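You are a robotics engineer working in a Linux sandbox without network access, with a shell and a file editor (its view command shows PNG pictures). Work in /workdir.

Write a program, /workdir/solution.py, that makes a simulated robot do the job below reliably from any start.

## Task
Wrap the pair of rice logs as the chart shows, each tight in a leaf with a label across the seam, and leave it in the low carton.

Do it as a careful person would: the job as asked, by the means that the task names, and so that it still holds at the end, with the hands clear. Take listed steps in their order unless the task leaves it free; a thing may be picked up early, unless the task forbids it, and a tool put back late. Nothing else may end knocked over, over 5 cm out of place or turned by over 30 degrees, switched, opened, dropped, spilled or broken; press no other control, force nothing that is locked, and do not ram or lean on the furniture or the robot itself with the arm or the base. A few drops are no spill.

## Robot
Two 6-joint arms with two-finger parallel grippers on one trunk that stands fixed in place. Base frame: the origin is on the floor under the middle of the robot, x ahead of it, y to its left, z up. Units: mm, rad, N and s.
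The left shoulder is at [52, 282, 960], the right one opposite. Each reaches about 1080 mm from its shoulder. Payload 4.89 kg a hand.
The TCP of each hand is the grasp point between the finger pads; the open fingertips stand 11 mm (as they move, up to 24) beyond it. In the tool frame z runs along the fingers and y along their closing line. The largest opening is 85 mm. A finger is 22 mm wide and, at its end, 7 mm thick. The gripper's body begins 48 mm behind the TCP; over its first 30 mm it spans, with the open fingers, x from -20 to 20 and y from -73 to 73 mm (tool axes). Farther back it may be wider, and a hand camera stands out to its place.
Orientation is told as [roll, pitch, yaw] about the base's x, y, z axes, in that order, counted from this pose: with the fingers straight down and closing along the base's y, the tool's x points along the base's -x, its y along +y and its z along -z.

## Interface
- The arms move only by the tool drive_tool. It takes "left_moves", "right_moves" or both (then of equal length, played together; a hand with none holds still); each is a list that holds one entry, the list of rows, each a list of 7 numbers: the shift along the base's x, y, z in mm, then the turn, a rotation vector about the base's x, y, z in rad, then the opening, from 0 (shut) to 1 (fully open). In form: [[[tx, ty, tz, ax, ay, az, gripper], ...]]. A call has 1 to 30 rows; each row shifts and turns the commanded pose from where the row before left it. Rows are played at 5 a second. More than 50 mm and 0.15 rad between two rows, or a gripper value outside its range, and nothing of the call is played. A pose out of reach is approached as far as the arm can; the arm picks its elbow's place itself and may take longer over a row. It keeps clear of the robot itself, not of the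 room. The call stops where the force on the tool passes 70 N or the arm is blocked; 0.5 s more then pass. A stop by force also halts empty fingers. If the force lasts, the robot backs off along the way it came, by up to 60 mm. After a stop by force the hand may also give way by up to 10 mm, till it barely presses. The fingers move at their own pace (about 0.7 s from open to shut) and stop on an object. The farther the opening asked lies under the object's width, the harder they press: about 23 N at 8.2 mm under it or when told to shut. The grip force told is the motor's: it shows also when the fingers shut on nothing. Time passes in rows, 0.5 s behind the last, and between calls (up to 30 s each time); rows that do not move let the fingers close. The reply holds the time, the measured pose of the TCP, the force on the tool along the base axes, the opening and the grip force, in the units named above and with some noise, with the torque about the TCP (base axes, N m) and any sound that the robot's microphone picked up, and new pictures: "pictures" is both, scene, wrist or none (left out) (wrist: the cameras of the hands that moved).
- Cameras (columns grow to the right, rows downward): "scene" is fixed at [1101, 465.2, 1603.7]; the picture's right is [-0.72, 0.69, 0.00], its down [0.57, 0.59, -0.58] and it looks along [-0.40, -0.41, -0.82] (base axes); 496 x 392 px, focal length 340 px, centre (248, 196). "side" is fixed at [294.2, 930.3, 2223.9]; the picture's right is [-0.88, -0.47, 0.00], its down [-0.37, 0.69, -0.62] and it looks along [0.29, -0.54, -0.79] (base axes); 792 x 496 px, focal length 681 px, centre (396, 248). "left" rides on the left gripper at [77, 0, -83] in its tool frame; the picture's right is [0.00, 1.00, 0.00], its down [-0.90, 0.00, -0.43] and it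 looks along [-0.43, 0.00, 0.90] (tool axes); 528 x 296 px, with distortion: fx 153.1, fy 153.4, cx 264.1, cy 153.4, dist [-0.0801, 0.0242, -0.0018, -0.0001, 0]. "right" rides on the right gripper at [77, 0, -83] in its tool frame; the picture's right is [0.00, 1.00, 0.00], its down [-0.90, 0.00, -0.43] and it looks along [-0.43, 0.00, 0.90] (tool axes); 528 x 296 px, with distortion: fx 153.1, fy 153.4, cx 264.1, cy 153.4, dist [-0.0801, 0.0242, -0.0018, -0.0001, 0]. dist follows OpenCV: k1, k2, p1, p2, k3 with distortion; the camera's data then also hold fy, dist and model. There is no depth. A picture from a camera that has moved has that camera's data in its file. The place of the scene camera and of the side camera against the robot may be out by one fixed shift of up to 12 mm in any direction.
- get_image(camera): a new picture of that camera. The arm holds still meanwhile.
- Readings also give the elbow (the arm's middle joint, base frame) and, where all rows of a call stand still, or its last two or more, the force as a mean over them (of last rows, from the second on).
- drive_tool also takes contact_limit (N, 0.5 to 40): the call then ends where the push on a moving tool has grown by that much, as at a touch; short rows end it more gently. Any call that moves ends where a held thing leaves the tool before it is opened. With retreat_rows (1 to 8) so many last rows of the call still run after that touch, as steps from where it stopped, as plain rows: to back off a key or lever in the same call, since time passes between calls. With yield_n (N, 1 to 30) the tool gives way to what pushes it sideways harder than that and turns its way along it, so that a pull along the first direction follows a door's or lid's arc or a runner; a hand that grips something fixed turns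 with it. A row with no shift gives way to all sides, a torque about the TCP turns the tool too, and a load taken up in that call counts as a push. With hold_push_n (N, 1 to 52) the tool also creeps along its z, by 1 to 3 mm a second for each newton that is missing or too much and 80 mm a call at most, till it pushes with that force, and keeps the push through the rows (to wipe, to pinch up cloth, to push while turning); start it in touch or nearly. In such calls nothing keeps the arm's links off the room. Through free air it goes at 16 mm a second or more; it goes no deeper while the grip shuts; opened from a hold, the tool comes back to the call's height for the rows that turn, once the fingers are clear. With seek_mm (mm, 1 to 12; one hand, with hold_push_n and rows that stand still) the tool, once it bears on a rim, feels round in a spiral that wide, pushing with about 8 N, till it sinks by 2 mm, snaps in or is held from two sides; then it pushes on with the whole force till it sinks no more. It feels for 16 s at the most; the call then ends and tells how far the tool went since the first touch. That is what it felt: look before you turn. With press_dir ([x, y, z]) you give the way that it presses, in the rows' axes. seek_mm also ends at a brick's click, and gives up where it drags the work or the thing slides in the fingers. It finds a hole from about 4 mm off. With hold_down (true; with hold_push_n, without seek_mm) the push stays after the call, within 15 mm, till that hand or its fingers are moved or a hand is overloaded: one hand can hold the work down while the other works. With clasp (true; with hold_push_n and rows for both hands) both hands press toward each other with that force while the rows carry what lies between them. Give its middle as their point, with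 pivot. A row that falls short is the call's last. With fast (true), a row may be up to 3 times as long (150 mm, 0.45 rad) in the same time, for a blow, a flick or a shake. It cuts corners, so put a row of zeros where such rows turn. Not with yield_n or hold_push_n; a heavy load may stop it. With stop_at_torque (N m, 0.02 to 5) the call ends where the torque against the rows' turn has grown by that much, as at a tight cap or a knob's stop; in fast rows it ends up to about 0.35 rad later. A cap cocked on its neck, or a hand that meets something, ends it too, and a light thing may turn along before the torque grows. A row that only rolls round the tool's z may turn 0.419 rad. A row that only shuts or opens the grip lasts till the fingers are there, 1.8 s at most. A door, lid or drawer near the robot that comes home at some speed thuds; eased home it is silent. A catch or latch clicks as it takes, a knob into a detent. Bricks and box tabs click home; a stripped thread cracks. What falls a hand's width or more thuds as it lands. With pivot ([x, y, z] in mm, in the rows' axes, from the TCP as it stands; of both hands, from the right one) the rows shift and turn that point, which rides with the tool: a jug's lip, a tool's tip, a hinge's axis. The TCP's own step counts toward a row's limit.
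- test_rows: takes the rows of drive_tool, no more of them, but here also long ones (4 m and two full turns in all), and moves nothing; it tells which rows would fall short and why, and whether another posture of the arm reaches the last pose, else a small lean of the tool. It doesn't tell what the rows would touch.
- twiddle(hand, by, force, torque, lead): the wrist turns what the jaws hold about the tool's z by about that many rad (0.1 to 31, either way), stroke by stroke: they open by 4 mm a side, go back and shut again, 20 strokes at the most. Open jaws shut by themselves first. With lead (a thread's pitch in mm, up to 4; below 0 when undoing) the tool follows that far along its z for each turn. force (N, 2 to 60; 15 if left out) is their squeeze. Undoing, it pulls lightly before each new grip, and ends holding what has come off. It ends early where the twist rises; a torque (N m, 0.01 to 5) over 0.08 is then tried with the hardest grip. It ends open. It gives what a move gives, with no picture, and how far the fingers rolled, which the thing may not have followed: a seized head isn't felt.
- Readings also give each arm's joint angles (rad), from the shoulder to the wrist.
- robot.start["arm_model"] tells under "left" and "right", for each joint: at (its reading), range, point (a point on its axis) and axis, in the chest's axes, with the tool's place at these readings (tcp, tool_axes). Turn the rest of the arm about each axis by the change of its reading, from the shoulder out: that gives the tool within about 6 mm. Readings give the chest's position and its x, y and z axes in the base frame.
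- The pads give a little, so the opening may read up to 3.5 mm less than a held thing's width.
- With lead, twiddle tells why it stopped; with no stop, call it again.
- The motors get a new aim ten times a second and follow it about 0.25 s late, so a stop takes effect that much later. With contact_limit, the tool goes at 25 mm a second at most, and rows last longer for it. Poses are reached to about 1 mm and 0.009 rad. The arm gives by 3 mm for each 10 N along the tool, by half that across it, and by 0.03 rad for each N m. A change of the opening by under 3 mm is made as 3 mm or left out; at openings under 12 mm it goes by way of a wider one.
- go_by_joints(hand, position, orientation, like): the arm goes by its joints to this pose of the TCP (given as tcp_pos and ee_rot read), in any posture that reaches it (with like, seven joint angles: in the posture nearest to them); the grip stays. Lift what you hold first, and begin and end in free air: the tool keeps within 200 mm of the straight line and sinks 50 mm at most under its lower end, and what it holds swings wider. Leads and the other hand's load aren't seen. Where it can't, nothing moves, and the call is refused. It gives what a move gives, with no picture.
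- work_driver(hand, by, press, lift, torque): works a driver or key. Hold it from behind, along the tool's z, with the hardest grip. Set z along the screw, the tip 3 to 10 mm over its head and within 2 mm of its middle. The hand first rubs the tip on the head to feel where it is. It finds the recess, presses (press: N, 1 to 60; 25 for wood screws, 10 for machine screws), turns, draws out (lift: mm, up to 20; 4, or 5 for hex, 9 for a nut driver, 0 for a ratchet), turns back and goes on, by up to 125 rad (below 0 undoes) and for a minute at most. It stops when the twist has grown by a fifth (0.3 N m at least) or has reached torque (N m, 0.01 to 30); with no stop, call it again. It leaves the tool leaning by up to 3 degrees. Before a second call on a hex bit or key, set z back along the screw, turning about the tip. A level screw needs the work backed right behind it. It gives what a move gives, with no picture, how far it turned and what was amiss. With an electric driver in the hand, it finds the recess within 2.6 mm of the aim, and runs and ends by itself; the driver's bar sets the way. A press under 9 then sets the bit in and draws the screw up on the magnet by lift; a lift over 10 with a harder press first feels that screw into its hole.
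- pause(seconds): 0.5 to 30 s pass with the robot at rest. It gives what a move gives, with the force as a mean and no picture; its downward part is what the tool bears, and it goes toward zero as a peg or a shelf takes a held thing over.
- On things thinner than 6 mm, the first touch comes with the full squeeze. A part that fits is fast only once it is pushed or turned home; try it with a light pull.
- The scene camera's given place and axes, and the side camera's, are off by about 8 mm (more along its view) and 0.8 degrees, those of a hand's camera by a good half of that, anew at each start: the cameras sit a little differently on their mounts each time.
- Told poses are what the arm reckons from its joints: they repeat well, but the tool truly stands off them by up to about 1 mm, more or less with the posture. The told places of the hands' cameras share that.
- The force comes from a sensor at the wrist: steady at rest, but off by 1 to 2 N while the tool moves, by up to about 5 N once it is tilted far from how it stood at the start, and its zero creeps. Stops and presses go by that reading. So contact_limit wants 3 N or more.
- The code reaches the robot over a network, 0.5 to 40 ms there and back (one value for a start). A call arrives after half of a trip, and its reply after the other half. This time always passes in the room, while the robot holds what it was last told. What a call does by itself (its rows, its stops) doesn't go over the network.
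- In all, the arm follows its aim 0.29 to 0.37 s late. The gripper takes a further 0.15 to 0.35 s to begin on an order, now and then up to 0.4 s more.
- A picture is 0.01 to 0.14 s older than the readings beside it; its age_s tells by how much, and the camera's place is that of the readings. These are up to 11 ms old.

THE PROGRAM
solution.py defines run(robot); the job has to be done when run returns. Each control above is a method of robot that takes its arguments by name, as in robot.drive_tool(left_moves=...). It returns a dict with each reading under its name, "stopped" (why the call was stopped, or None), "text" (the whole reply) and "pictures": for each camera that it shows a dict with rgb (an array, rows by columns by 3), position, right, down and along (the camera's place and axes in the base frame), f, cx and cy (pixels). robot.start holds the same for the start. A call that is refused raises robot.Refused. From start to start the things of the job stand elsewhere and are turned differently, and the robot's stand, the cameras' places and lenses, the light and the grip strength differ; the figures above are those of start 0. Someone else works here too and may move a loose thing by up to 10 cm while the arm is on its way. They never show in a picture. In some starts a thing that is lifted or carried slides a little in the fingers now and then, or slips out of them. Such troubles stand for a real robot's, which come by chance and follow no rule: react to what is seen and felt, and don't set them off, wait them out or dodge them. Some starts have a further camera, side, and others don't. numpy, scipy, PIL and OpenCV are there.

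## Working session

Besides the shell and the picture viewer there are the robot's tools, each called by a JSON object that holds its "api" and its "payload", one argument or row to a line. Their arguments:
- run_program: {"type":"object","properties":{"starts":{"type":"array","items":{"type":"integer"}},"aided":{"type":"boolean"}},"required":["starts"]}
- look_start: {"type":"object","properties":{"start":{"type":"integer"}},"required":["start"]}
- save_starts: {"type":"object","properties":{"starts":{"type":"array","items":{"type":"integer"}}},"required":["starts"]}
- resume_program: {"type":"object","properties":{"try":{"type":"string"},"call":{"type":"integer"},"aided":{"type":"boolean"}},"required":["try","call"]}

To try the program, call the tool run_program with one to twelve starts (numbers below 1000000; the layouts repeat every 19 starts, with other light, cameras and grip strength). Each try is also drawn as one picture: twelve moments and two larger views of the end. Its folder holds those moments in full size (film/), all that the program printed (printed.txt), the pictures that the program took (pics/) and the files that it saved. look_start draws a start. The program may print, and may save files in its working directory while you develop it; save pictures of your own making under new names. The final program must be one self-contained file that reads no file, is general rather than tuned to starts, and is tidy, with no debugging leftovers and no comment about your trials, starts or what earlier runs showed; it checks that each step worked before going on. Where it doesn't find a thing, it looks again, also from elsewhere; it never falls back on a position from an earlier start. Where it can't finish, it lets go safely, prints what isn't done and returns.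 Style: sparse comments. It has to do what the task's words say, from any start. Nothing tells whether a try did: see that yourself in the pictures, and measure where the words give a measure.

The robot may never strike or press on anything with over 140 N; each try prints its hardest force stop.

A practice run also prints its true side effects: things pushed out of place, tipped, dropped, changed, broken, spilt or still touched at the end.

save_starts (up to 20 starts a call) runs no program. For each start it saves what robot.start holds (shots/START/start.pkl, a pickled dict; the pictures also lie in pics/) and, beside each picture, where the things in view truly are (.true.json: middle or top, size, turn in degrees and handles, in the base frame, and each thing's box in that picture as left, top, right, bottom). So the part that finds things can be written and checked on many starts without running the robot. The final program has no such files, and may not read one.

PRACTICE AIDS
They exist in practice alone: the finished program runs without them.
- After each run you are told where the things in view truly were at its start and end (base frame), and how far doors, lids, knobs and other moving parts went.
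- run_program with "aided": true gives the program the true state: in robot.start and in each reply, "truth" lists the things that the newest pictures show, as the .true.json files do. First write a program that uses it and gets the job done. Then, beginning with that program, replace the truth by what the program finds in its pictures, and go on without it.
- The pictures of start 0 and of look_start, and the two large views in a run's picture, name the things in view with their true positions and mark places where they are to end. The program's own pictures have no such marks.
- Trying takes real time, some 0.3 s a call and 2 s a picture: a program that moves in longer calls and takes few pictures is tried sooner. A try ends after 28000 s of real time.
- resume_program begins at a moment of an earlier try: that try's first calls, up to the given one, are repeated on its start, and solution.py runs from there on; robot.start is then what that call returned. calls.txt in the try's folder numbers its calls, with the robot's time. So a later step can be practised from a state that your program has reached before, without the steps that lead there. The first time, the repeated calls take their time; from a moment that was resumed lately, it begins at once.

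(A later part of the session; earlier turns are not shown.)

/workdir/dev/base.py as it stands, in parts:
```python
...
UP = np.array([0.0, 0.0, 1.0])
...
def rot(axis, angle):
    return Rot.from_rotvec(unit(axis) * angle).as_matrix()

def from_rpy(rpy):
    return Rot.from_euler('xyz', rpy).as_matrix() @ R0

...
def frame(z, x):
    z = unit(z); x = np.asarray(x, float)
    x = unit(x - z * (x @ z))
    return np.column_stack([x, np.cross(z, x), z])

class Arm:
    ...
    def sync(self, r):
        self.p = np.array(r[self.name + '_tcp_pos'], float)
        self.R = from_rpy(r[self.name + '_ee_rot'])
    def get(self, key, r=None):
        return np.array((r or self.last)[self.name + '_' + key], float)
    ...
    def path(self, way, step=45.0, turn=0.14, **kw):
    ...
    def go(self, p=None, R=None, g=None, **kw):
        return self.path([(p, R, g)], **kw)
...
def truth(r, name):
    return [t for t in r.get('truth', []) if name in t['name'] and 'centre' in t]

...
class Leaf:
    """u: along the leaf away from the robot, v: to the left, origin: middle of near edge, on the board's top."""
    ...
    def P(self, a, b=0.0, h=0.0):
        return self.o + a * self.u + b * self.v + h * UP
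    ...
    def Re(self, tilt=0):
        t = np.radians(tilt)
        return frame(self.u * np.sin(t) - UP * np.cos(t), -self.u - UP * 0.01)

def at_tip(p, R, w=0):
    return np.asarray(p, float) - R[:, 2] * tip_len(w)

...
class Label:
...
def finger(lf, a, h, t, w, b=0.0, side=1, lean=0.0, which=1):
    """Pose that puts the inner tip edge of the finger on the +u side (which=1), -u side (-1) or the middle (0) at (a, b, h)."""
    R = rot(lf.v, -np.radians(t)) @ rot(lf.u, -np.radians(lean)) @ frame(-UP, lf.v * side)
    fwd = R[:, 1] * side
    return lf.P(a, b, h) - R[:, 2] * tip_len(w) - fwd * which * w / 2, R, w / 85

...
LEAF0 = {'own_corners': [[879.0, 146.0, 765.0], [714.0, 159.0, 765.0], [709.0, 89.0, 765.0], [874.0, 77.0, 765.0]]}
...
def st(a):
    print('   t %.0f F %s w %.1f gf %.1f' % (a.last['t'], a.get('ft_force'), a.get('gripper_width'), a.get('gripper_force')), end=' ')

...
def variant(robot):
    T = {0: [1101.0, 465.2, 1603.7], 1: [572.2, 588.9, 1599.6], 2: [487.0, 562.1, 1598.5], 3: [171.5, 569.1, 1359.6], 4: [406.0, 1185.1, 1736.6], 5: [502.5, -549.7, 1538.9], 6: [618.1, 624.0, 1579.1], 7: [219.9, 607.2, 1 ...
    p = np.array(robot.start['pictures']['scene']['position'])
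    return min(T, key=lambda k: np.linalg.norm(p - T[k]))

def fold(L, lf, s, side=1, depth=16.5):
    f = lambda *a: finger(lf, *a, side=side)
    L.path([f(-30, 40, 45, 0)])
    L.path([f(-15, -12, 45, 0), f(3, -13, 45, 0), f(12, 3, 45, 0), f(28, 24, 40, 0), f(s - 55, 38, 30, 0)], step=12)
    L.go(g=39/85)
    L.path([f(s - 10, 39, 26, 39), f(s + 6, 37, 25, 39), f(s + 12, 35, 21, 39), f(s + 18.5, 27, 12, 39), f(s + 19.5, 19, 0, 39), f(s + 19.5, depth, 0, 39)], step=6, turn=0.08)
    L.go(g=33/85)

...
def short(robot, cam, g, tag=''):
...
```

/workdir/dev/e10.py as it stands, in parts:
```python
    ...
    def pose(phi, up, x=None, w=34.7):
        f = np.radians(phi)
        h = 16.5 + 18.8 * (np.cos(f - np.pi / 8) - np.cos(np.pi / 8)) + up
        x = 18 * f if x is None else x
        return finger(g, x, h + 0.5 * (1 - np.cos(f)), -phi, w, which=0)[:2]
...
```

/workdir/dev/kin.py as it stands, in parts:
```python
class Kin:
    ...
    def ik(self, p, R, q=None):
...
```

```bash
cd /workdir; cat dev/prof.py; cat dev/mont.py; cat dev/out.sh; cat dev/kin.py; ls runs; cat shots/0/pics/*scene*.true.json | head -150
```

```text
import sys, cv2, glob, numpy as np
# prof.py run cam cols scale crop first count [starts] : side views turned upright
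run, cam, cols, sc = sys.argv[1], sys.argv[2], int(sys.argv[3]), float(sys.argv[4])
c = list(map(int, sys.argv[5].split(',')))
a = int(sys.argv[6]) if len(sys.argv) > 6 else 1
n = int(sys.argv[7]) if len(sys.argv) > 7 else 99
ds = sorted(glob.glob(f'runs/{run}_*'), key=lambda d: int(d.split('start')[-1].split('_')[0]))
if len(sys.argv) > 8: ds = [d for d in ds if d.split('start')[-1] in sys.argv[8].split(',')]
ims = []
for d in ds:
  for f in sorted(glob.glob(f'{d}/pics/*_{cam}.png'))[a:][:n]:
    im = cv2.imread(f)[c[1]:c[3], c[0]:c[2]][::-1, ::-1]
    im = (255 * (im / 255.) ** 0.7).astype(np.uint8)
    im = cv2.resize(im, None, fx=sc, fy=sc, interpolation=cv2.INTER_CUBIC)
    cv2.putText(im, d.split('start')[-1] + ':' + f.split('/')[-1][:3], (4, 14), 0, 0.5, (0, 0, 255), 1)
    ims.append(cv2.copyMakeBorder(im, 0, 2, 0, 2, 0))
  while len(ims) % cols: ims.append(np.zeros_like(ims[0]))
o = np.vstack([np.hstack(ims[i:i + cols]) for i in range(0, len(ims), cols)])
cv2.imwrite('tmp/a.png', o); print(o.shape)
import sys, cv2, glob, numpy as np
# usage: mont.py out scale cols files...
out, sc, cols = sys.argv[1], float(sys.argv[2]), int(sys.argv[3])
ims=[]
for f in sys.argv[4:]:
    crop=None
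    if ':' in f:
        f,c=f.split(':'); crop=list(map(int,c.split(',')))
    im=cv2.imread(f)
    if crop: im=im[crop[1]:crop[3],crop[0]:crop[2]]
    im=cv2.resize(im,None,fx=sc,fy=sc,interpolation=cv2.INTER_CUBIC)
    cv2.putText(im,'/'.join(f.split('/')[-3::2]),(4,14),0,0.45,(0,0,255),1)
    ims.append(im)
h=max(i.shape[0] for i in ims); w=max(i.shape[1] for i in ims)
ims=[cv2.copyMakeBorder(i,0,h-i.shape[0]+2,0,w-i.shape[1]+2,0) for i in ims]
while len(ims)%cols: ims.append(np.zeros_like(ims[0]))
cv2.imwrite(out,np.vstack([np.hstack(ims[i:i+cols]) for i in range(0,len(ims),cols)]))
#!/bin/bash
for d in $(ls -d runs/$1_start* | sort -V); do echo "== $d"; cat $d/printed.txt; done
class Kin:
    def __init__(self, start, name):
        m = start['arm_model'][name]
        self.idx = [i for i, a in enumerate(m['axis']) if np.linalg.norm(a) > 0.5]
        C, o = np.array(start['chest axes']).T, np.array(start['chest position'])
        self.q0 = np.array(m['at'])[self.idx]
        self.lim = np.array(m['range'])[self.idx]
        self.pts = np.array(m['point'])[self.idx] @ C.T + o
        self.axes = np.array([unit(C @ m['axis'][i]) for i in self.idx])
        self.tcp = C @ m['tcp'] + o
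        self.tool = Rot.from_matrix(C @ np.array(m['tool_axes']).T).as_matrix()
    def fk(self, q):
        R, t = np.eye(3), np.zeros(3)
        pts, axes = [], []
        for S, c, a in zip(Rot.from_rotvec(self.axes * (q - self.q0)[:, None]).as_matrix(), self.pts, self.axes):
            pts.append(R @ c + t); axes.append(R @ a)
            t = t + R @ (c - S @ c); R = R @ S
        return R @ self.tcp + t, R @ self.tool, np.array(pts), np.array(axes)
    def ik(self, p, R, q=None):
        q = self.q0.copy() if q is None else q.copy()
        for _ in range(60):
            tp, tR, pts, axes = self.fk(q)
            e = np.r_[p - tp, 300 * Rot.from_matrix(R @ tR.T).as_rotvec()]
            if np.linalg.norm(e) < 0.3:
                return q
            J = np.vstack([np.cross(axes, tp - pts).T, 300 * axes.T])
            dq = J.T @ np.linalg.solve(J @ J.T + 50 * np.eye(6), e)
            q = np.clip(q + dq * min(1, 0.4 / np.abs(dq).max()), self.lim[:, 0], self.lim[:, 1])
        return None
002_start0
003_start0
004_start0
005_start0
006_start0
007_start0
008_start0
009_start0
009_start19
009_start38
011_start0
011_start19
011_start38
011_start57
011_start76
011_start95
012_start0
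012_start19
012_start38
012_start57
012_start76
012_start95
013_start0
013_start19
013_start38
013_start57
013_start76
013_start95
{"time_s": 0.0, "things": [{"name": "low carton", "top": [732.0, -216.0, 744.0], "size": [160.0, 130.0], "yaw": -65.0}, {"name": "long banana leaf", "centre": [794.0, 118.0, 765.0], "corners": [[874.0, 77.0, 765.0], [879.0, 146.0, 765.0], [714.0, 159.0, 765.0], [709.0, 89.0, 765.0]], "top_z": 766.0, "own_corners": [[879.0, 146.0, 765.0], [714.0, 159.0, 765.0], [709.0, 89.0, 765.0], [874.0, 77.0, 765.0]], "lies_open": 1.0, "box": [207, 208, 268, 258]}, {"name": "long banana leaf", "centre": [785.0, -2.0, 765.0], "corners": [[865.0, -43.0, 765.0], [870.0, 27.0, 765.0], [705.0, 39.0, 765.0], [700.0, -30.0, 765.0]], "top_z": 766.0, "own_corners": [[870.0, 27.0, 765.0], [705.0, 39.0, 765.0], [700.0, -30.0, 765.0], [865.0, -43.0, 765.0]], "lies_open": 1.0, "box": [183, 183, 242, 228]}, {"name": "sticky rice log", "centre": [785.0, 368.0, 760.0], "size": [33.0, 58.0, 33.0], "yaw": 2.0, "tilt": 0, "foot_top_z": [744.0, 777.0], "box": [298, 283, 320, 305]}, {"name": "sticky rice log", "centre": [855.0, 371.0, 760.0], "size": [33.0, 58.0, 33.0], "yaw": 2.0, "tilt": 0, "foot_top_z": [744.0, 777.0], "box": [280, 302, 303, 326]}, {"name": "sticky label", "centre": [892.0, -253.0, 834.0], "corners": [[896.0, -276.0, 858.0], [913.0, -243.0, 809.0], [888.0, -230.0, 809.0], [871.0, -263.0, 858.0]], "top_z": 858.0, "own_corners": [[871.0, -263.0, 858.0], [896.0, -276.0, 858.0], [913.0, -243.0, 809.0], [888.0, -230.0, 809.0]], "lies_open": 0.73, "box": [121, 151, 136, 173]}, {"name": "sticky label", "centre": [941.0, -277.0, 834.0], "corners": [[945.0, -300.0, 858.0], [961.0, -267.0, 809.0], [936.0, -254.0, 809.0], [920.0, -288.0, 858.0]], "top_z": 858.0, "own_corners":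 [[920.0, -288.0, 858.0], [945.0, -300.0, 858.0], [961.0, -267.0, 809.0], [936.0, -254.0, 809.0]], "lies_open": 0.7, "box": [102, 155, 118, 177]}, {"name": "small blue tray", "centre": [820.0, 370.0, 745.0], "size": [150.0, 170.0, 11.0], "yaw": -88.0, "tilt": 0, "foot_top_z": [740.0, 751.0], "box": [256, 265, 341, 351]}, {"name": "wrapping board", "centre": [817.0, 56.0, 752.0], "size": [270.0, 180.0, 25.0], "yaw": -94.0, "tilt": 0, "foot_top_z": [740.0, 765.0], "box": [166, 179, 272, 280]}, {"name": "low carton", "centre": [732.0, -216.0, 760.0], "size": [170.0, 140.0, 40.0], "yaw": -65.0, "tilt": 0, "foot_top_z": [740.0, 780.0], "box": [148, 132, 215, 184]}, {"name": "wrapping chart", "centre": [1075.0, 243.0, 873.0], "size": [420.0, 193.0, 265.0], "yaw": -90.0, "tilt": 0, "foot_top_z": [740.0, 1005.0], "box": [80, 249, 280, 392]}]}
```

View /workdir/runs/013_start57/film.png

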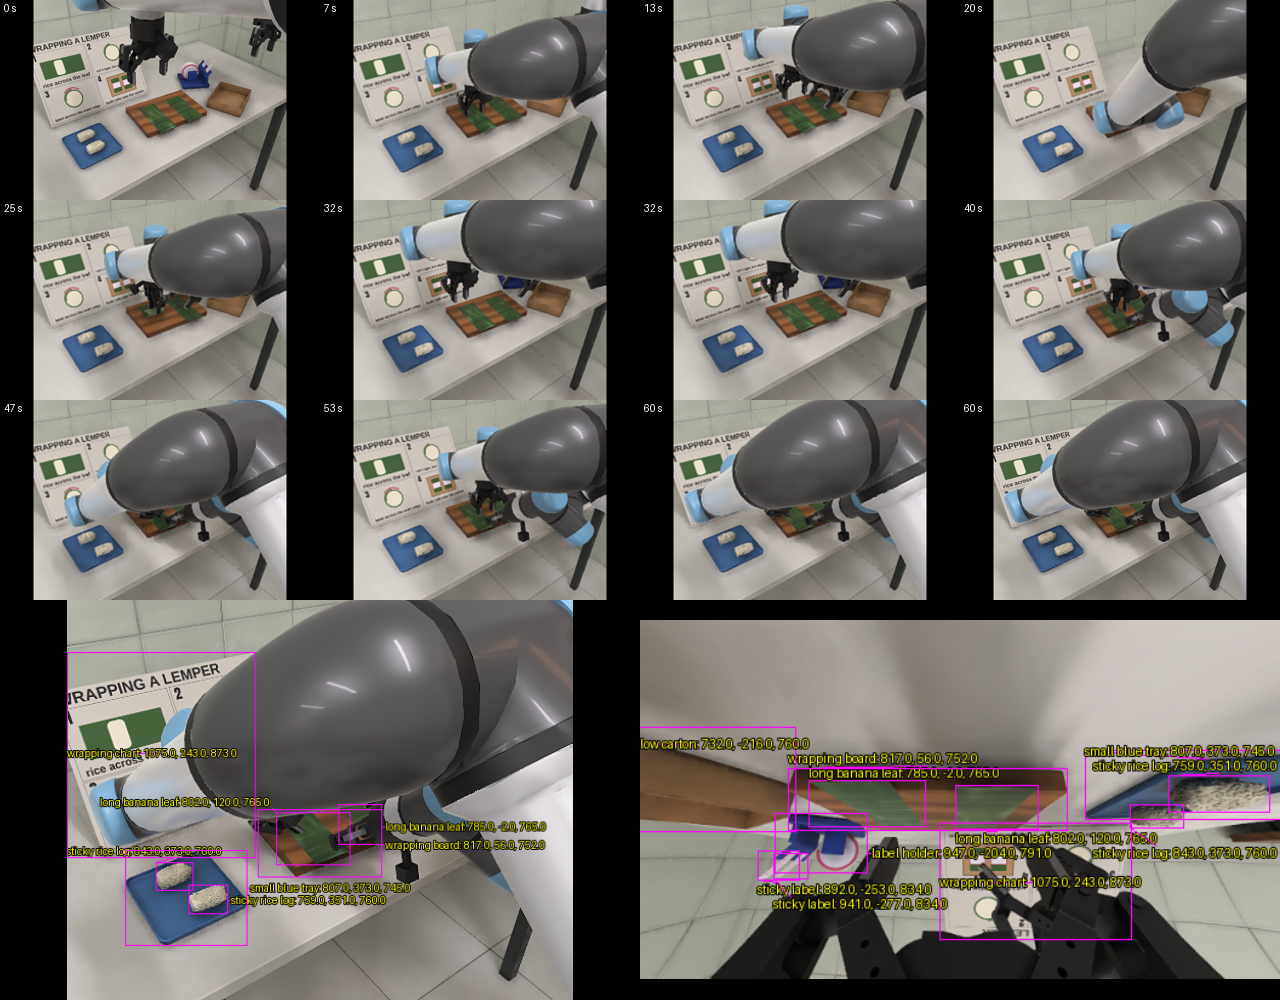

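```bash
cd /workdir; dev/out.sh 013; python3 dev/prof.py 013 right 7 1.6 180,60,350,200 1 7 0,19,76; ls start0/pics
```

```text
== runs/013_start0
100 6 45
   t 26 F [0.  0.1 0.6] w 34.6 gf 4.3 gripped  in (119 36 9)(119 -34 8) out (165 35 0)(166 -35 0) top 35 log (100 0 17) yaw 0 [ 0. 33.]
air  in (-73 75 0)(-142 75 0) out (-73 -90 0)(-143 -91 0) top 1 log (87 -0 107) yaw 0 box 33
laid  in (22 36 15)(21 -34 13) out (72 29 0)(69 -40 0) top 40 log (2 -0 22) yaw 0 box 34
   t 43 F [-1.1  1.1  0.6] w 35.6 gf 5.6 swung  in (11 36 3)(9 -34 1) out (57 29 0)(55 -41 0) top 43 log (2 -0 23) yaw 0 box 46
   t 44 F [-2.6  3.   4.5] w 35.6 gf 5.5 down  in (4 36 1)(2 -34 1) out (55 29 0)(52 -41 0) top 38 log (-3 -1 18) yaw 0 box 46
   t 46 F [-1.3  3.8  3.7] w 35.6 gf 5.7 drawn  in (-12 36 1)(-15 -34 1) out (38 28 1)(36 -42 0) top 37 log (-19 -1 18) yaw 0 box 46
free  in (-11 36 0)(-15 -35 1) out (38 28 0)(36 -42 0) top 36 log (-16 -2 17) yaw 1 box 47
   t 54 F [-0.1  1.1  1. ] w 35.3 gf 4.4    t 57 F [-0.9  0.6  1.8] w 35.6 gf 4.7 free  in (-13 36 2)(-17 -34 5) out (34 28 0)(32 -42 1) top 36 log (-3 -1 18) yaw -10 box 34
== runs/013_start19
103 6 45
   t 27 F [ 0.5 -0.2  2.5] w 35.2 gf 8.0 gripped  in (122 35 4)(123 -34 3) out (165 35 0)(166 -35 0) top 35 log (104 1 17) yaw 0 [ 0. 33.]
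air  in (-73 75 0)(-142 75 0) out (-73 -90 0)(-143 -91 0) top 1 log (86 -1 106) yaw 1 box 33
laid  in (22 36 10)(20 -34 8) out (65 31 0)(66 -39 0) top 40 log (1 -1 22) yaw 1 box 33
   t 43 F [ 0.1 -2.1  1. ] w 35.5 gf 9.1 swung  in (4 35 2)(3 -36 1) out (52 29 0)(50 -40 0) top 42 log (1 -2 23) yaw 1 box 46
   t 45 F [-0.5  0.1  4. ] w 35.5 gf 8.8 down  in (-2 35 1)(-1 -35 1) out (50 29 0)(48 -40 0) top 37 log (-3 -2 18) yaw 1 box 46
SHORT left [784.9  99.9 798.3] [786.7 102.7 800.7]
   t 47 F [-0.8  1.8  5.5] w 35.5 gf 8.8 drawn  in (-18 34 1)(-17 -36 1) out (34 29 0)(32 -41 0) top 37 log (-19 -2 18) yaw 1 box 46
SHORT left [784.9  99.9 798.3] [786.8 102.9 801. ]
free  in (-17 34 0)(-17 -36 1) out (34 29 0)(32 -41 0) top 36 log (-16 -2 18) yaw 1 box 46
   t 55 F [ 0.7  1.  -0.1] w 35.5 gf 7.3    t 58 F [-1.1 -3.5  1.7] w 36.0 gf 10.7 free  in (-17 34 6)(-18 -35 8) out (30 29 0)(28 -42 1) top 36 log (-1 -2 18) yaw -6 box 34
== runs/013_start38
106 6 45
   t 27 F [-0.1 -0.3  0. ] w 34.8 gf 4.6 gripped  in (126 37 7)(126 -34 6) out (165 35 0)(166 -36 0) top 35 log (107 0 17) yaw 0 [ 0. 33.]
air  in (-73 75 0)(-142 75 0) out (-73 -90 0)(-143 -91 0) top 1 log (86 -1 106) yaw 0 box 34
laid  in (23 36 14)(19 -33 11) out (68 28 0)(64 -43 0) top 40 log (1 -2 22) yaw 0 box 33
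   t 43 F [ 0.1  0.1 -1.9] w 35.6 gf 5.4 swung  in (9 36 2)(4 -33 1) out (54 28 0)(50 -42 1) top 43 log (1 -2 23) yaw 0 box 46
   t 44 F [-0.5  1.   2.1] w 35.6 gf 5.9 down  in (2 37 0)(-2 -33 1) out (51 28 0)(48 -42 0) top 37 log (-4 -2 18) yaw 0 box 47
   t 46 F [1.7 3.6 2.8] w 35.6 gf 6.2 drawn  in (-13 36 0)(-18 -34 1) out (36 28 0)(34 -41 0) top 37 log (-19 -2 18) yaw 0 box 46
SHORT left [784.9  99.9 798.3] [786.8 102.9 800.7]
free  in (-12 36 0)(-17 -34 1) out (37 28 0)(34 -41 0) top 37 log (-17 -2 17) yaw 0 box 47
   t 55 F [0.3 0.8 0.4] w 35.2 gf 3.9    t 58 F [0.4 0.8 0.5] w 35.6 gf 6.7 free  in (-15 36 2)(-18 -33 7) out (33 28 0)(30 -42 1) top 36 log (-3 -2 18) yaw -14 box 34
== runs/013_start57
100 10 55
   t 26 F [0.7 0.2 0.3] w 32.9 gf 0.0 gripped  in (135 34 1)(136 -35 2) out (173 34 0)(174 -35 0) top 27
air  in (47 67 1)(-24 67 0) out (46 -98 0)(-23 -98 0) top 1 log (242 45 -5) yaw 88 box 47
laid  in (47 67 1)(-24 67 0) out (46 -98 0)(-23 -98 0) top 1 log (242 45 -5) yaw 88 box 47
   t 43 F [4.6 1.4 2.2] w 32.9 gf 0.1 swung  in (47 67 1)(-24 67 0) out (46 -98 0)(-23 -98 0) top 1 log (242 45 -5) yaw 88 box 47
   t 45 F [3.9 1.  3. ] w 32.9 gf 0.0 down  in (47 67 1)(-24 67 0) out (46 -98 0)(-23 -98 0) top 1 log (242 45 -5) yaw 88 box 47
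   t 47 F [3.9 1.1 1.9] w 32.9 gf 0.1 drawn  in (42 68 1)(-28 66 0) out (45 -98 0)(-25 -99 0) top 1 log (242 45 -5) yaw 88 box 47
free  in (49 66 1)(-22 68 0) out (46 -98 0)(-24 -98 0) top 1 log (242 45 -5) yaw 88 box 47
   t 54 F [-0.1 -0.3  0.6] w 32.9 gf 0.0    t 57 F [3.3 0.9 1.8] w 32.9 gf 0.1 free  in (53 66 1)(-18 68 0) out (47 -99 0)(-22 -97 0) top 1 log (242 45 -5) yaw 88 box 47
== runs/013_start76
103 10 55
   t 28 F [ 0.  -0.5  0.2] w 34.8 gf 5.2 gripped  in (122 36 1)(124 -34 1) out (165 35 0)(166 -35 0) top 35 log (103 -0 17) yaw 0 [ 0. 34.]
air  in (-73 75 0)(-142 75 0) out (-73 -90 0)(-143 -91 0) top 1 log (86 -0 107) yaw -1 box 33
laid  in (23 37 13)(19 -32 9) out (50 29 0)(47 -40 0) top 44 log (1 -1 27) yaw -1 box 33
   t 44 F [-2.1 -1.8 -2. ] w 35.6 gf 9.9 swung  in (-0 38 1)(-1 -33 1) out (42 30 0)(38 -41 1) top 46 log (1 -1 26) yaw -1 box 47
   t 46 F [-2.1  0.5  2.6] w 35.2 gf 9.1 down  in (-4 38 0)(-7 -32 1) out (40 30 0)(37 -41 0) top 37 log (-4 0 18) yaw -1 box 46
   t 48 F [-1.5  2.6  2.5] w 35.2 gf 9.0 drawn  in (-19 38 1)(-22 -32 1) out (30 30 0)(29 -40 0) top 37 log (-19 -0 18) yaw -1 box 46
free  in (-19 38 0)(-22 -32 1) out (30 30 0)(29 -40 0) top 37 log (-16 -1 18) yaw -1 box 47
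   t 56 F [-0.7 -0.4 -0.1] w 34.8 gf 8.3    t 58 F [-2.1 -1.4 -0.6] w 35.6 gf 10.7 free  in (-20 37 5)(-22 -32 9) out (25 30 0)(24 -40 1) top 37 log (-5 -1 19) yaw -1 box 41
== runs/013_start95
106 10 55
   t 28 F [0.3 0.4 0.6] w 34.7 gf 6.4 gripped  in (126 36 7)(126 -34 6) out (165 35 0)(166 -36 0) top 35 log (107 0 17) yaw 0 [ 0. 33.]
air  in (-73 75 0)(-142 75 0) out (-73 -90 0)(-143 -91 0) top 1 log (86 -2 106) yaw -1 box 34
laid  in (23 35 18)(19 -34 15) out (67 26 0)(62 -43 0) top 44 log (1 -2 26) yaw -1 box 34
   t 45 F [-0.5  1.2  0.8] w 35.5 gf 9.5 swung  in (8 35 3)(3 -34 3) out (48 29 0)(45 -41 0) top 46 log (1 -2 26) yaw -1 box 47
   t 47 F [0.2 3.3 5.4] w 35.5 gf 9.0 down  in (3 36 1)(-1 -34 1) out (48 28 0)(45 -41 0) top 37 log (-3 -2 18) yaw -1 box 46
   t 49 F [0.5 3.4 4.6] w 35.5 gf 9.2 drawn  in (-13 36 1)(-17 -35 1) out (37 28 0)(34 -41 0) top 37 log (-19 -2 18) yaw -1 box 46
free  in (-12 36 0)(-17 -35 1) out (37 28 0)(34 -41 0) top 37 log (-16 -2 17) yaw -1 box 47
   t 57 F [0.3 1.2 1. ] w 34.7 gf 4.9    t 60 F [0.5 1.5 4.2] w 35.5 gf 10.8 free  in (-15 35 4)(-16 -35 8) out (32 29 0)(31 -40 1) top 36 log (-0 -3 18) yaw 12 box 34
(678, 1918, 3)
000_left.json
000_left.png
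000_right.json
000_right.png
000_scene.json
000_scene.png
000_side.json
000_side.png
```

View /workdir/start0/pics/000_side.png

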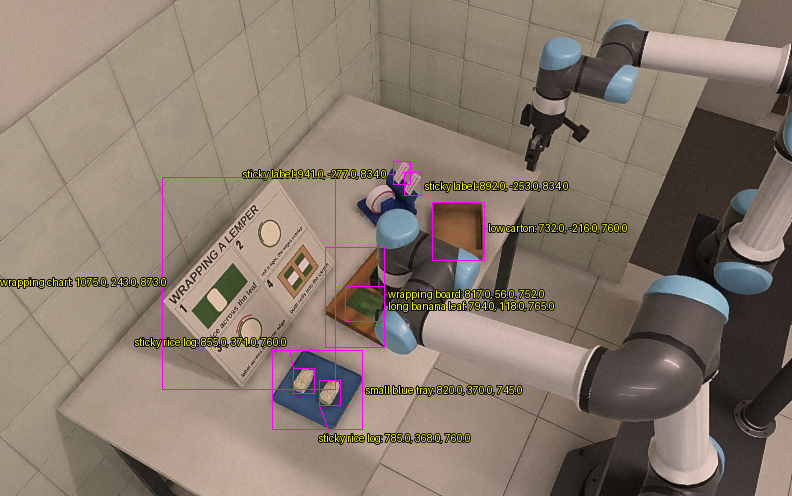

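View /workdir/tmp/a.png

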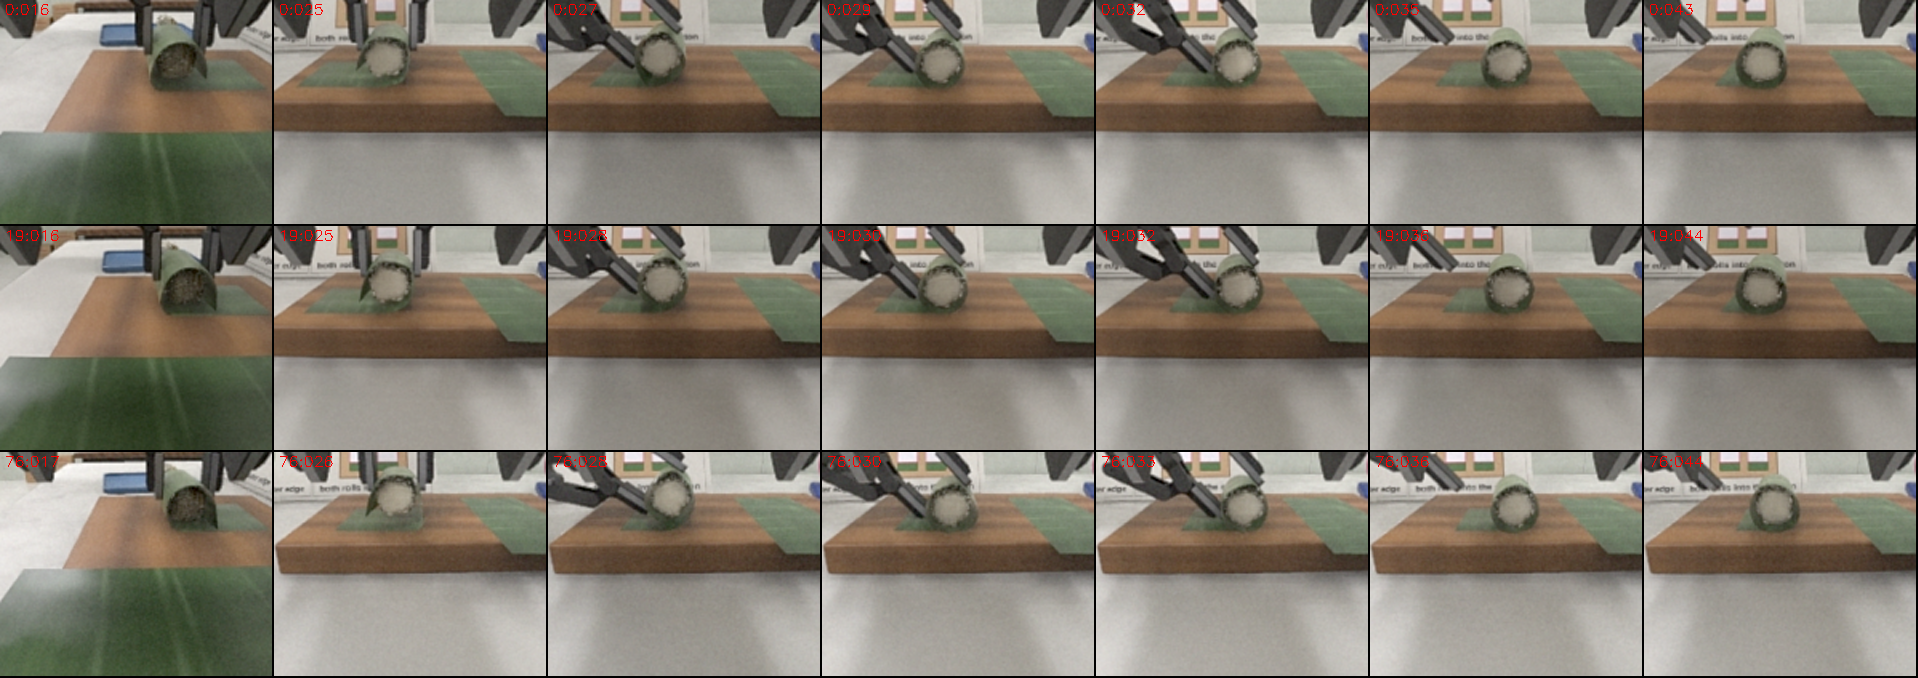

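```bash
cd /workdir; cat runs/013_start57/calls.txt | head -20; python3 - <<'E'
import cv2
im=cv2.imread('shots/0/pics/000_side.png') if __import__('os').path.exists('shots/0/pics/000_side.png') else None
import glob; print(glob.glob('shots/0/pics/*'))
E
```

```text
1 2.7 s drive_tool
2 3.9 s drive_tool
3 6.8 s drive_tool
4 8.0 s drive_tool
5 9.3 s drive_tool
6 13.1 s drive_tool
7 16.3 s drive_tool
8 20.0 s drive_tool
9 21.4 s drive_tool
10 25.5 s drive_tool
11 26.5 s drive_tool
12 26.5 s get_image
13 27.6 s drive_tool
14 29.6 s drive_tool
15 32.5 s drive_tool
16 36.1 s drive_tool
17 36.2 s get_image
18 40.4 s drive_tool
19 40.5 s get_image
20 43.1 s drive_tool
['shots/0/pics/000_scene.png', 'shots/0/pics/000_left.json', 'shots/0/pics/000_left.png', 'shots/0/pics/000_side.true.json', 'shots/0/pics/000_scene.json', 'shots/0/pics/000_scene.true.json', 'shots/0/pics/000_right.true.json', 'shots/0/pics/000_right.png', 'shots/0/pics/000_left.true.json', 'shots/0/pics/000_side.json', 'shots/0/pics/000_right.json', 'shots/0/pics/000_side.png']
```

```bash
cd /workdir; cat > dev/lay.py <<'E'
import json, glob, numpy as np
def things(n):
    T = {}
    for f in glob.glob(f'shots/{n}/pics/*.true.json'):
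        for t in json.load(open(f))['things']:
            k = (t['name'], tuple(t.get('centre', t.get('top'))))
            T[k] = t
    return list(T.values())
if __name__ == '__main__':
  for n in range(19):
    T = things(n)
    g = lambda s: [t for t in T if s in t['name'] and 'centre' in t]
    b = g('board')[0]
    S = np.array([52, 282])
    lv = sorted(g('leaf'), key=lambda t: -t['centre'][1])
    yaw = np.radians((b['yaw'] + 90 + 90) % 180 - 90)
    u = np.array([np.cos(yaw), np.sin(yaw)])
    d = [np.linalg.norm(np.array(t['centre'][:2]) + 21 * u - S) for t in lv]
    f = lambda t: '(%4.0f %4.0f)' % tuple(t['centre'][:2])
    c = g('carton')[0]
    h = g('holder')
    print('%2d' % n, 'board', f(b), '%3.0f' % np.degrees(yaw), 'leaves', *map(f, lv), 'd', np.round(d), 'carton', f(c), c['yaw'], 'labels', *map(f, g('sticky label')), 'logs', *map(f, g('log')), 'chart', f(g('chart')[0]))
E
python3 dev/lay.py; python3 - <<'E'
import pickle
s=pickle.load(open('/workdir/shots/0/start.pkl','rb'))
print(s['arm_model']['left'])
E
```

```text
 0 board ( 817   56)  -4 leaves ( 794  118) ( 785   -2) d [781. 806.] carton ( 732 -216) -65.0 labels ( 892 -253) ( 941 -277) logs ( 785  368) ( 855  371) chart (1075  243)
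{'at': [0.05934, 0.33929, 0.0, 1.50988, 1.84865, 1.56975, 0.05829], 'range': [[-2.96706, 2.96706], [-1.65806, 1.95477], [0.0, 0.0], [0.03491, 2.86234], [-1.15192, 4.76475], [-2.96706, 2.96706], [-3.05433, 3.05433]], 'point': [[60.0, 420.0, 0.0], [51.8, 282.2, 0.0], [51.8, 282.2, 0.0], [200.8, 404.6, 400.8], [577.0, 382.3, 293.1], [569.5, 255.5, 293.1], [669.2, 249.4, 193.0]], 'axis': [[0.0, 0.0, -1.0], [0.0593, 0.9982, 0.0], [0.0, 0.0, 0.0], [0.0593, 0.9982, 0.0], [-0.0593, -0.9982, 0.0], [0.9982, -0.0593, -0.0005], [0.0006, 0.001, 1.0]], 'slides': [False, False, False, False, False, False, False], 'tcp': [669.2, 249.3, 51.0], 'tool_axes': [[-1.0, 0.0011, 0.0006], [0.0011, 1.0, -0.001], [-0.0006, -0.001, -1.0]]}Traceback (most recent call last):
  File "/workdir/dev/lay.py", line 13, in <module>
    b = g('board')[0]
        ~~~~~~~~~~^^^
IndexError: list index out of range
```

```bash
cd /workdir; cat > dev/lay.py <<'E'
import json, glob, numpy as np
def things(n):
    T = {}
    for f in glob.glob(f'shots/{n}/pics/*.true.json'):
        for t in json.load(open(f))['things']:
            k = (t['name'], tuple(t.get('centre', t.get('top'))))
            T[k] = t
    return list(T.values())
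if __name__ == '__main__':
  for n in range(19):
    T = things(n)
    g = lambda s: [t for t in T if s in t['name'] and 'centre' in t]
    S = np.array([60, 420])
    lv = sorted(g('leaf'), key=lambda t: -t['centre'][1])
    c = np.array(lv[0]['own_corners']); u = (c[0] + c[3] - c[1] - c[2])[:2]; u /= np.linalg.norm(u)
    d = [np.linalg.norm(np.array(t['centre'][:2]) + 21 * u - S) for t in lv]
    f = lambda t: '(%4.0f %4.0f)' % tuple(t['centre'][:2])
    print('%2d' % n, '%3.0f' % np.degrees(np.arctan2(u[1], u[0])), 'leaves', *map(f, lv), 'd', np.round(d), 'carton', *[f(c) + str(c['yaw']) for c in g('carton')], 'labels', *map(f, g('sticky label')), 'logs', *map(f, g('log')), 'chart', *map(f, g('chart')))
E
python3 dev/lay.py
```

```text
 0  -4 leaves ( 794  118) ( 785   -2) d [814. 858.] carton ( 732 -216)-65.0 labels ( 892 -253) ( 941 -277) logs ( 785  368) ( 855  371) chart (1075  243)
 1  -6 leaves ( 846   -6) ( 833 -125) d [913. 964.] carton ( 727 -326)-90.0 labels ( 908 -400) ( 957 -423) logs ( 768  198) ( 837  188) chart
 2   0 leaves ( 815   48) ( 816  -72) d [861. 920.] carton ( 735 -308)-106.0 labels ( 990 -289) (1044 -293) logs ( 811  266) ( 878  245) chart
 3 -12 leaves ( 810  235) ( 785  118) d [793. 806.] carton ( 723 -159)-96.0 labels ( 938 -150) ( 992 -156) logs ( 831  481) ( 895  453) chart
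 4 -10 leaves ( 806   42) ( 786  -76) d [856. 898.] carton ( 740 -290)-78.0 labels ( 939 -348) ( 993 -351) logs ( 825  235) ( 895  241) chart
 5  -4 leaves ( 829   77) ( 821  -43) d [862. 910.] carton ( 745 -313)-70.0 labels ( 889 -353) ( 940 -370) logs ( 801  337) ( 859  298) chart
 6  -6 leaves ( 813   70) ( 800  -49) d [850. 895.] carton ( 799 -318)-72.0 labels (1008 -241) (1057 -264) logs ( 736  302) ( 805  315) chart
 7  -7 leaves ( 805  191) ( 790   72) d [800. 829.] carton ( 764 -217)-103.0 labels ( 891 -197) ( 931 -234) logs ( 735  380) ( 802  402) chart
 8 -11 leaves ( 814   79) ( 792  -39) d [848. 884.] carton ( 773 -292)-54.0 labels (1023 -250) (1070 -275) logs ( 793  325) ( 858  301) chart
 9 -11 leaves ( 848  261) ( 825  143) d [825. 834.] carton ( 753  -65)-101.0 labels ( 903 -121) ( 950 -148) logs ( 745  469) ( 813  452) chart
10   7 leaves ( 836  236) ( 851  117) d [817. 866.] carton ( 764 -139)-90.0 labels ( 919 -151) ( 972 -162) logs ( 773  450) ( 843  460) chart
11 -13 leaves ( 810  190) ( 784   73) d [805. 823.] carton ( 787 -223)-104.0 labels ( 962 -196) (1012 -217) logs ( 747  406) ( 816  392) chart
12  12 leaves ( 794   76) ( 818  -41) d [828. 903.] carton ( 743 -251)-64.0 labels ( 910 -309) ( 959 -330) logs ( 711  286) ( 779  303) chart
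13   4 leaves ( 781   51) ( 790  -68) d [828. 895.] carton ( 808 -331)-81.0 labels (1013 -251) (1061 -277) logs ( 735  311) ( 801  287) chart
14  12 leaves ( 785   99) ( 810  -18) d [810. 884.] carton ( 736 -224)-89.0 labels ( 886 -259) ( 933 -285) logs ( 702  295) ( 772  293) chart
15   3 leaves ( 809  287) ( 815  167) d [781. 816.] carton ( 761  -61)-87.0 labels ( 886 -100) ( 930 -131) logs ( 750  493) ( 820  495) chart
16   7 leaves ( 816   67) ( 831  -52) d [852. 921.] carton ( 786 -337)-80.0 labels ( 933 -334) ( 987 -334) logs ( 845  281) ( 915  285) chart
17   1 leaves ( 795  139) ( 797   20) d [806. 857.] carton ( 806 -210)-85.0 labels ( 994 -167) (1037 -199) logs ( 850  381) ( 920  379) chart
18  -1 leaves ( 796  113) ( 795   -7) d [817. 868.] carton ( 756 -277)-128.0 labels ( 922 -238) ( 974 -255) logs ( 808  342) ( 878  345) chart
```

```bash
cd /workdir; cat >> dev/base.py <<'E'

def roll_frame(o, deg):
    import copy
    g = Leaf(LEAF0)
    g.o = np.array(o, float); g.yaw = np.radians(deg)
    g.u = np.array([np.cos(g.yaw), np.sin(g.yaw), 0]); g.v = np.cross(UP, g.u)
    return g

def grasp(g, x, up, phi, w=35.0, deep=0.5, b=0.0, side=-1):
    f = np.radians(phi)
    return finger(g, x - deep * np.sin(f), 17.3 + up - deep * np.cos(f), -phi, w, b=b, which=0, side=side)[:2]

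def back(pose, d):
    return pose[0] - d * pose[1][:, 2], pose[1]

def take(L, g, x, phi, shut=33.5, b=0.0):
    p = grasp(g, x, 0, phi, b=b)
    L.path([(*back(p, 45), 46 / 85), back(p, 15), p, p], step=15)
    L.go(g=shut / 85)

def roll(L, g, x, p0, p1, b=0.0, up=0.0):
    n = int(np.ceil(abs(p1 - p0) / 8))
    L.path([grasp(g, x + 18.2 * np.radians(p - p0), up, p, b=b) for p in np.linspace(p0, p1, n + 1)[1:]], turn=0.149)
    return x + 18.2 * np.radians(p1 - p0)

def leave(L):
    L.go(g=45 / 85)
    L.go(L.p - 45 * L.R[:, 2], step=15)

def free(L, g):
    L.go(g=42 / 85)
    p = L.p + 3 * UP
    q = p + 14 * g.u + 7 * UP
    L.path([(p + g.u, None), (q, None), (q - 25 * L.R[:, 2], None)], step=6)

def prelude2(robot, s):
    L, Rr = Arm(robot, 'left'), Arm(robot, 'right')
    lf = Leaf(max(truth(robot.start, 'leaf'), key=lambda t: t['centre'][1]))
    R = from_rpy([0, 0, np.radians(2)])
    L.path([([785, 368, 850], R, 70/85), ([785, 368, 790], R), ([785, 368, 769], R), (None, None)])
    L.go(g=55/85)
    L.path([([785, 368, 800], R), ([785, 368, 830], R), (lf.P(s + 1, 0, 60), lf.Re()), (lf.P(s + 1, 0, 35), None), (lf.P(s + 1, 0, 28), None), (lf.P(s + 1, 0, 25.5), None)])
    L.go(g=70/85)
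    L.go(lf.P(s, 0, 100), step=30)
    return L, Rr, lf

def tuck(L, lf, g, high=7, swing=48):
    L.path([(L.p + 30 * UP + 10 * lf.u, None), (L.p + 90 * UP + 10 * lf.u, None)], step=15)
    L.path([grasp(g, 85, 90, 0)], turn=0.149)
    L.path([grasp(g, x, h, 0) for x, h in ((85, 72), (62, 66), (44, 58), (27, 44), (15, 28), (6, 15), (0, high))], step=8)
    L.path([grasp(g, 0, high, swing)], turn=0.1)
    L.path([grasp(g, -3, 2.7, 45), grasp(g, -5, -0.5, 43)], step=2)
    L.path([grasp(g, -22, -0.5, 43)], step=3)
    free(L, g)
    return -16.0

def fetch(Rr, lb, on=7):
    R = frame(lb.d, lb.w)
    Rr.path([(at_tip(lb.top - 60 * lb.d, R), R, 20 / 85), (at_tip(lb.top - 15 * lb.d, R), R), (at_tip(lb.top + on * lb.d, R), R)])
    Rr.go(g=0)
    Rr.path([(Rr.p + 4 * (8 * lb.n + 3 * lb.d), None), (Rr.p + 4 * (8 * lb.n + 3 * lb.d) + 25 * lb.n, None)], step=8)

def label_pose(g, x, h, tilt=55):
    """Closed fingertips at (x, h), pointing against the rolling direction, glue up."""
    return finger(g, x, h, -tilt, 0, which=0, side=1)[:2]

def swing_round(A, pose, way=1):
    """Waypoints that turn the tool about the vertical the given way round."""
    x0, x1 = A.R[:, 0], pose[1][:, 0]
    a = (np.arctan2(x1[1], x1[0]) - np.arctan2(x0[1], x0[0])) * way % (2 * np.pi) * way
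    mid = frame(-UP, rot(UP, a / 2) @ x0)
    return [((A.p + pose[0]) / 2, mid), pose]
E
cat > dev/e12.py <<'E'
def run(robot):
    k = variant(robot)
    s = 103
    total, lap = {0: (105, 26), 1: (130, 24), 2: (105, 22), 4: (130, 28), 5: (115, 26), 6: (80, 30)}[k]
    print(total, lap)
    L, Rr, lf = prelude2(robot, s)
    lb = Label(min(truth(robot.start, 'sticky label'), key=lambda t: t['centre'][0]))
    fold(L, lf, s, side=-1); st(L)
    g = roll_frame(lf.P(80, 20), -105)
    x = tuck(L, lf, g); st(L)
    short(robot, 'left', g, 'tucked')
    for i in range(2):
        take(L, g, x, -30); st(L)
        x = roll(L, g, x, -30, -30 + total / 2); st(L)
        leave(L)
        short(robot, 'left', g, 'rolled %.0f' % x)
    fetch(Rr, lb)
    Rr.go(Rr.p + 80 * UP)
    take(L, g, x, -30); st(L)
    T = 52 - 18.2 * np.radians(total - 15)
    x0 = -20
    L.path([grasp(g, x, 20, -30), grasp(g, x0, 55, -45)], step=10)
    short(robot, 'left', g, 'lifted T %.0f' % T)
    tipx = x0 + T - lap + 55
    Rr.path(swing_round(Rr, label_pose(g, tipx + 60, 130)), turn=0.149)
    Rr.path([label_pose(g, tipx + 60, 60), label_pose(g, tipx + 40, 40), label_pose(g, tipx + 15, 15), label_pose(g, tipx, 7.5)], step=15); st(Rr)
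    short(robot, 'right', g, 'label down')
    L.path([grasp(g, x0 + 13, 32, -45), grasp(g, x0 + 13, 25, -45)], step=5)
    short(robot, 'right', g, 'touch')
    L.path([grasp(g, x0 + 8, 18, -45), grasp(g, x0 + 3, 9, -45), grasp(g, x0, 1, -45)], step=4); st(L)
    short(robot, 'right', g, 'down')
    x = roll(L, g, x0, -45, -20); st(L)
    short(robot, 'right', g, 'pinned')
    Rr.path([(Rr.p + 4 * UP, None)]); Rr.go(g=14 / 85); st(Rr)
    short(robot, 'right', g, 'opened')
    for i in range(4):
        Rr.path([(Rr.p + 5 * g.u + 2 * UP, None), (None, None), (None, None)], step=3); st(Rr)
        short(robot, 'right', g, 'pull')
    Rr.go(Rr.p + 60 * g.u + 40 * UP)
    x = roll(L, g, x, -20, 25); st(L)
    short(robot, 'right', g, 'over')
    leave(L)
    short(robot, 'left', g, 'free')
E
cat dev/base.py dev/e12.py > solution.py; cat > dev/dry.py <<'E'
# kinematic dry run of solution.py on a saved start
import sys, pickle, numpy as np, importlib.util
sys.path.insert(0, 'dev')
from lay import things
src = open('solution.py').read()
ns = {}; exec(src, ns); exec(open('dev/kin.py').read(), ns) if 'Kin' not in ns else None
Rot = ns['Rot']
class Fake:
    class Refused(Exception): pass
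    def __init__(s, n):
        s.start = pickle.load(open(f'shots/{n}/start.pkl', 'rb')); s.start['truth'] = things(n)
        s.k = {a: ns['Kin'](s.start, a) for a in ('left', 'right')}
        s.q = {a: s.k[a].q0.copy() for a in s.k}
        s.p = {a: np.array(s.start[a + '_tcp_pos'], float) for a in s.k}
        s.R = {a: ns['from_rpy'](s.start[a + '_ee_rot']) for a in s.k}
        s.t = 0; s.n = 0
    def reply(s):
        r = dict(s.start); r['stopped'] = None; r['t'] = s.t; r['truth'] = []
        for a in s.k: r[a + '_tcp_pos'] = s.p[a]; r[a + '_ee_rot'] = ns['to_rpy'](s.R[a])
        return r
    def get_image(s, camera): return s.reply()
    def drive_tool(s, **kw):
        s.n += 1
        for a in s.k:
            for row in kw.get(a + '_moves', [[]])[0]:
                s.p[a] = s.p[a] + row[:3]; s.R[a] = Rot.from_rotvec(row[3:6]).as_matrix() @ s.R[a]; s.t += 0.2
                q = s.k[a].ik(s.p[a], s.R[a], s.q[a])
                if q is None: print('NOIK', s.n, a, s.p[a].round(), s.q[a].round(2))
                else: s.q[a] = q
            if a + '_moves' in kw and len(sys.argv) > 2: print(s.n, a, s.p[a].round(), s.q[a].round(2))
        s.t += 0.5
        return s.reply()
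ns['run'](Fake(int(sys.argv[1])))
E
python3 dev/dry.py 0 v | grep -v '^   t'
```

```text
105 26
1 left [785. 368. 769.] [-0.11  0.81  1.43  2.24  1.57 -0.08]
2 left [785. 368. 769.] [-0.11  0.81  1.43  2.24  1.57 -0.08]
3 left [815. 116. 790.] [0.22 0.96 1.05 2.02 1.57 0.14]
4 left [815. 116. 790.] [0.22 0.96 1.05 2.02 1.57 0.14]
5 left [814. 116. 865.] [0.22 0.89 1.   1.89 1.57 0.14]
6 left [664. 128. 822.] [0.31 0.7  2.04 3.51 1.74 1.74]
7 left [747. 121. 824.] [0.26 0.72 1.71 2.95 1.66 1.73]
8 left [747. 121. 824.] [0.26 0.72 1.71 2.95 1.66 1.73]
9 left [814. 116. 804.] [0.22 0.95 1.05 2.   1.57 1.71]
10 left [814. 116. 804.] [0.22 0.95 1.05 2.   1.57 1.71]
12 left [771.  56. 895.] [0.3  0.82 1.04 1.86 1.57 0.04]
13 left [793. 138. 812.] [ 0.2   0.87  1.18  2.05  1.57 -0.07]
14 left [788. 122. 805.] [0.44 1.07 0.98 1.85 2.39 0.27]
15 left [790. 128. 798.] [0.42 1.04 1.02 1.92 2.31 0.21]
16 left [794. 144. 798.] [0.4  1.03 1.05 1.95 2.31 0.18]
17 left [794. 144. 798.] [0.4  1.03 1.05 1.95 2.31 0.18]
18 left [786. 114. 827.] [0.43 1.02 0.99 1.84 2.31 0.23]
19 left [800. 164. 802.] [ 0.01  0.9   1.19  1.95  1.07 -0.29]
20 left [800. 164. 802.] [ 0.01  0.9   1.19  1.95  1.07 -0.29]
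23 left [786. 112. 845.] [0.35 0.9  1.07 1.93 1.96 0.09]
rolled 1 
24 left [796. 148. 802.] [ 0.03  0.9   1.2   1.97  1.06 -0.27]
25 left [796. 148. 802.] [ 0.03  0.9   1.2   1.97  1.06 -0.27]
28 left [782.  96. 845.] [0.37 0.91 1.04 1.91 1.96 0.12]
rolled 17 
29 right [ 879. -279.  872.] [-0.16  0.82  1.31  2.36  0.96  0.38]
30 right [ 879. -279.  872.] [-0.16  0.82  1.31  2.36  0.96  0.38]
31 right [ 903. -232.  897.] [-0.1   0.85  1.18  2.31  0.97  0.46]
32 right [ 903. -232.  977.] [-0.1   0.78  1.11  2.16  0.97  0.46]
33 left [791. 132. 802.] [ 0.05  0.9   1.21  1.98  1.06 -0.25]
34 left [791. 132. 802.] [ 0.05  0.9   1.21  1.98  1.06 -0.25]
lifted T 23 
36 right [764.  29. 909.] [ 0.18  0.81  1.48  2.84  0.74 -2.45]
37 right [779.  87. 786.] [ 0.26  1.1   1.3   3.01  0.78 -2.36]
38 left [799. 160. 823.] [-0.05  0.93  1.16  1.78  0.83 -0.43]
touch 
39 left [802. 173. 799.] [-0.07  0.96  1.15  1.8   0.84 -0.45]
40 left [798. 157. 804.] [ 0.06  0.88  1.2   2.01  1.23 -0.21]
41 right [779.  87. 790.] [ 0.26  1.09  1.3   3.    0.78 -2.36]
42 right [779.  87. 790.] [ 0.26  1.09  1.3   3.    0.78 -2.36]
43 right [778.  83. 792.] [ 0.25  1.08  1.31  3.01  0.78 -2.36]
44 right [777.  78. 794.] [ 0.25  1.07  1.33  3.01  0.77 -2.37]
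45 right [775.  73. 796.] [ 0.24  1.06  1.34  3.01  0.77 -2.38]
46 right [774.  68. 798.] [ 0.24  1.05  1.36  3.    0.77 -2.38]
47 right [759.  10. 838.] [ 0.16  0.9   1.52  2.95  0.73 -2.48]
48 left [790. 126. 803.] [0.34 0.95 1.1  2.01 2.01 0.09]
49 left [790. 126. 803.] [0.34 0.95 1.1  2.01 2.01 0.09]
50 left [785. 108. 844.] [0.37 0.92 1.05 1.92 2.   0.11]
free 
```

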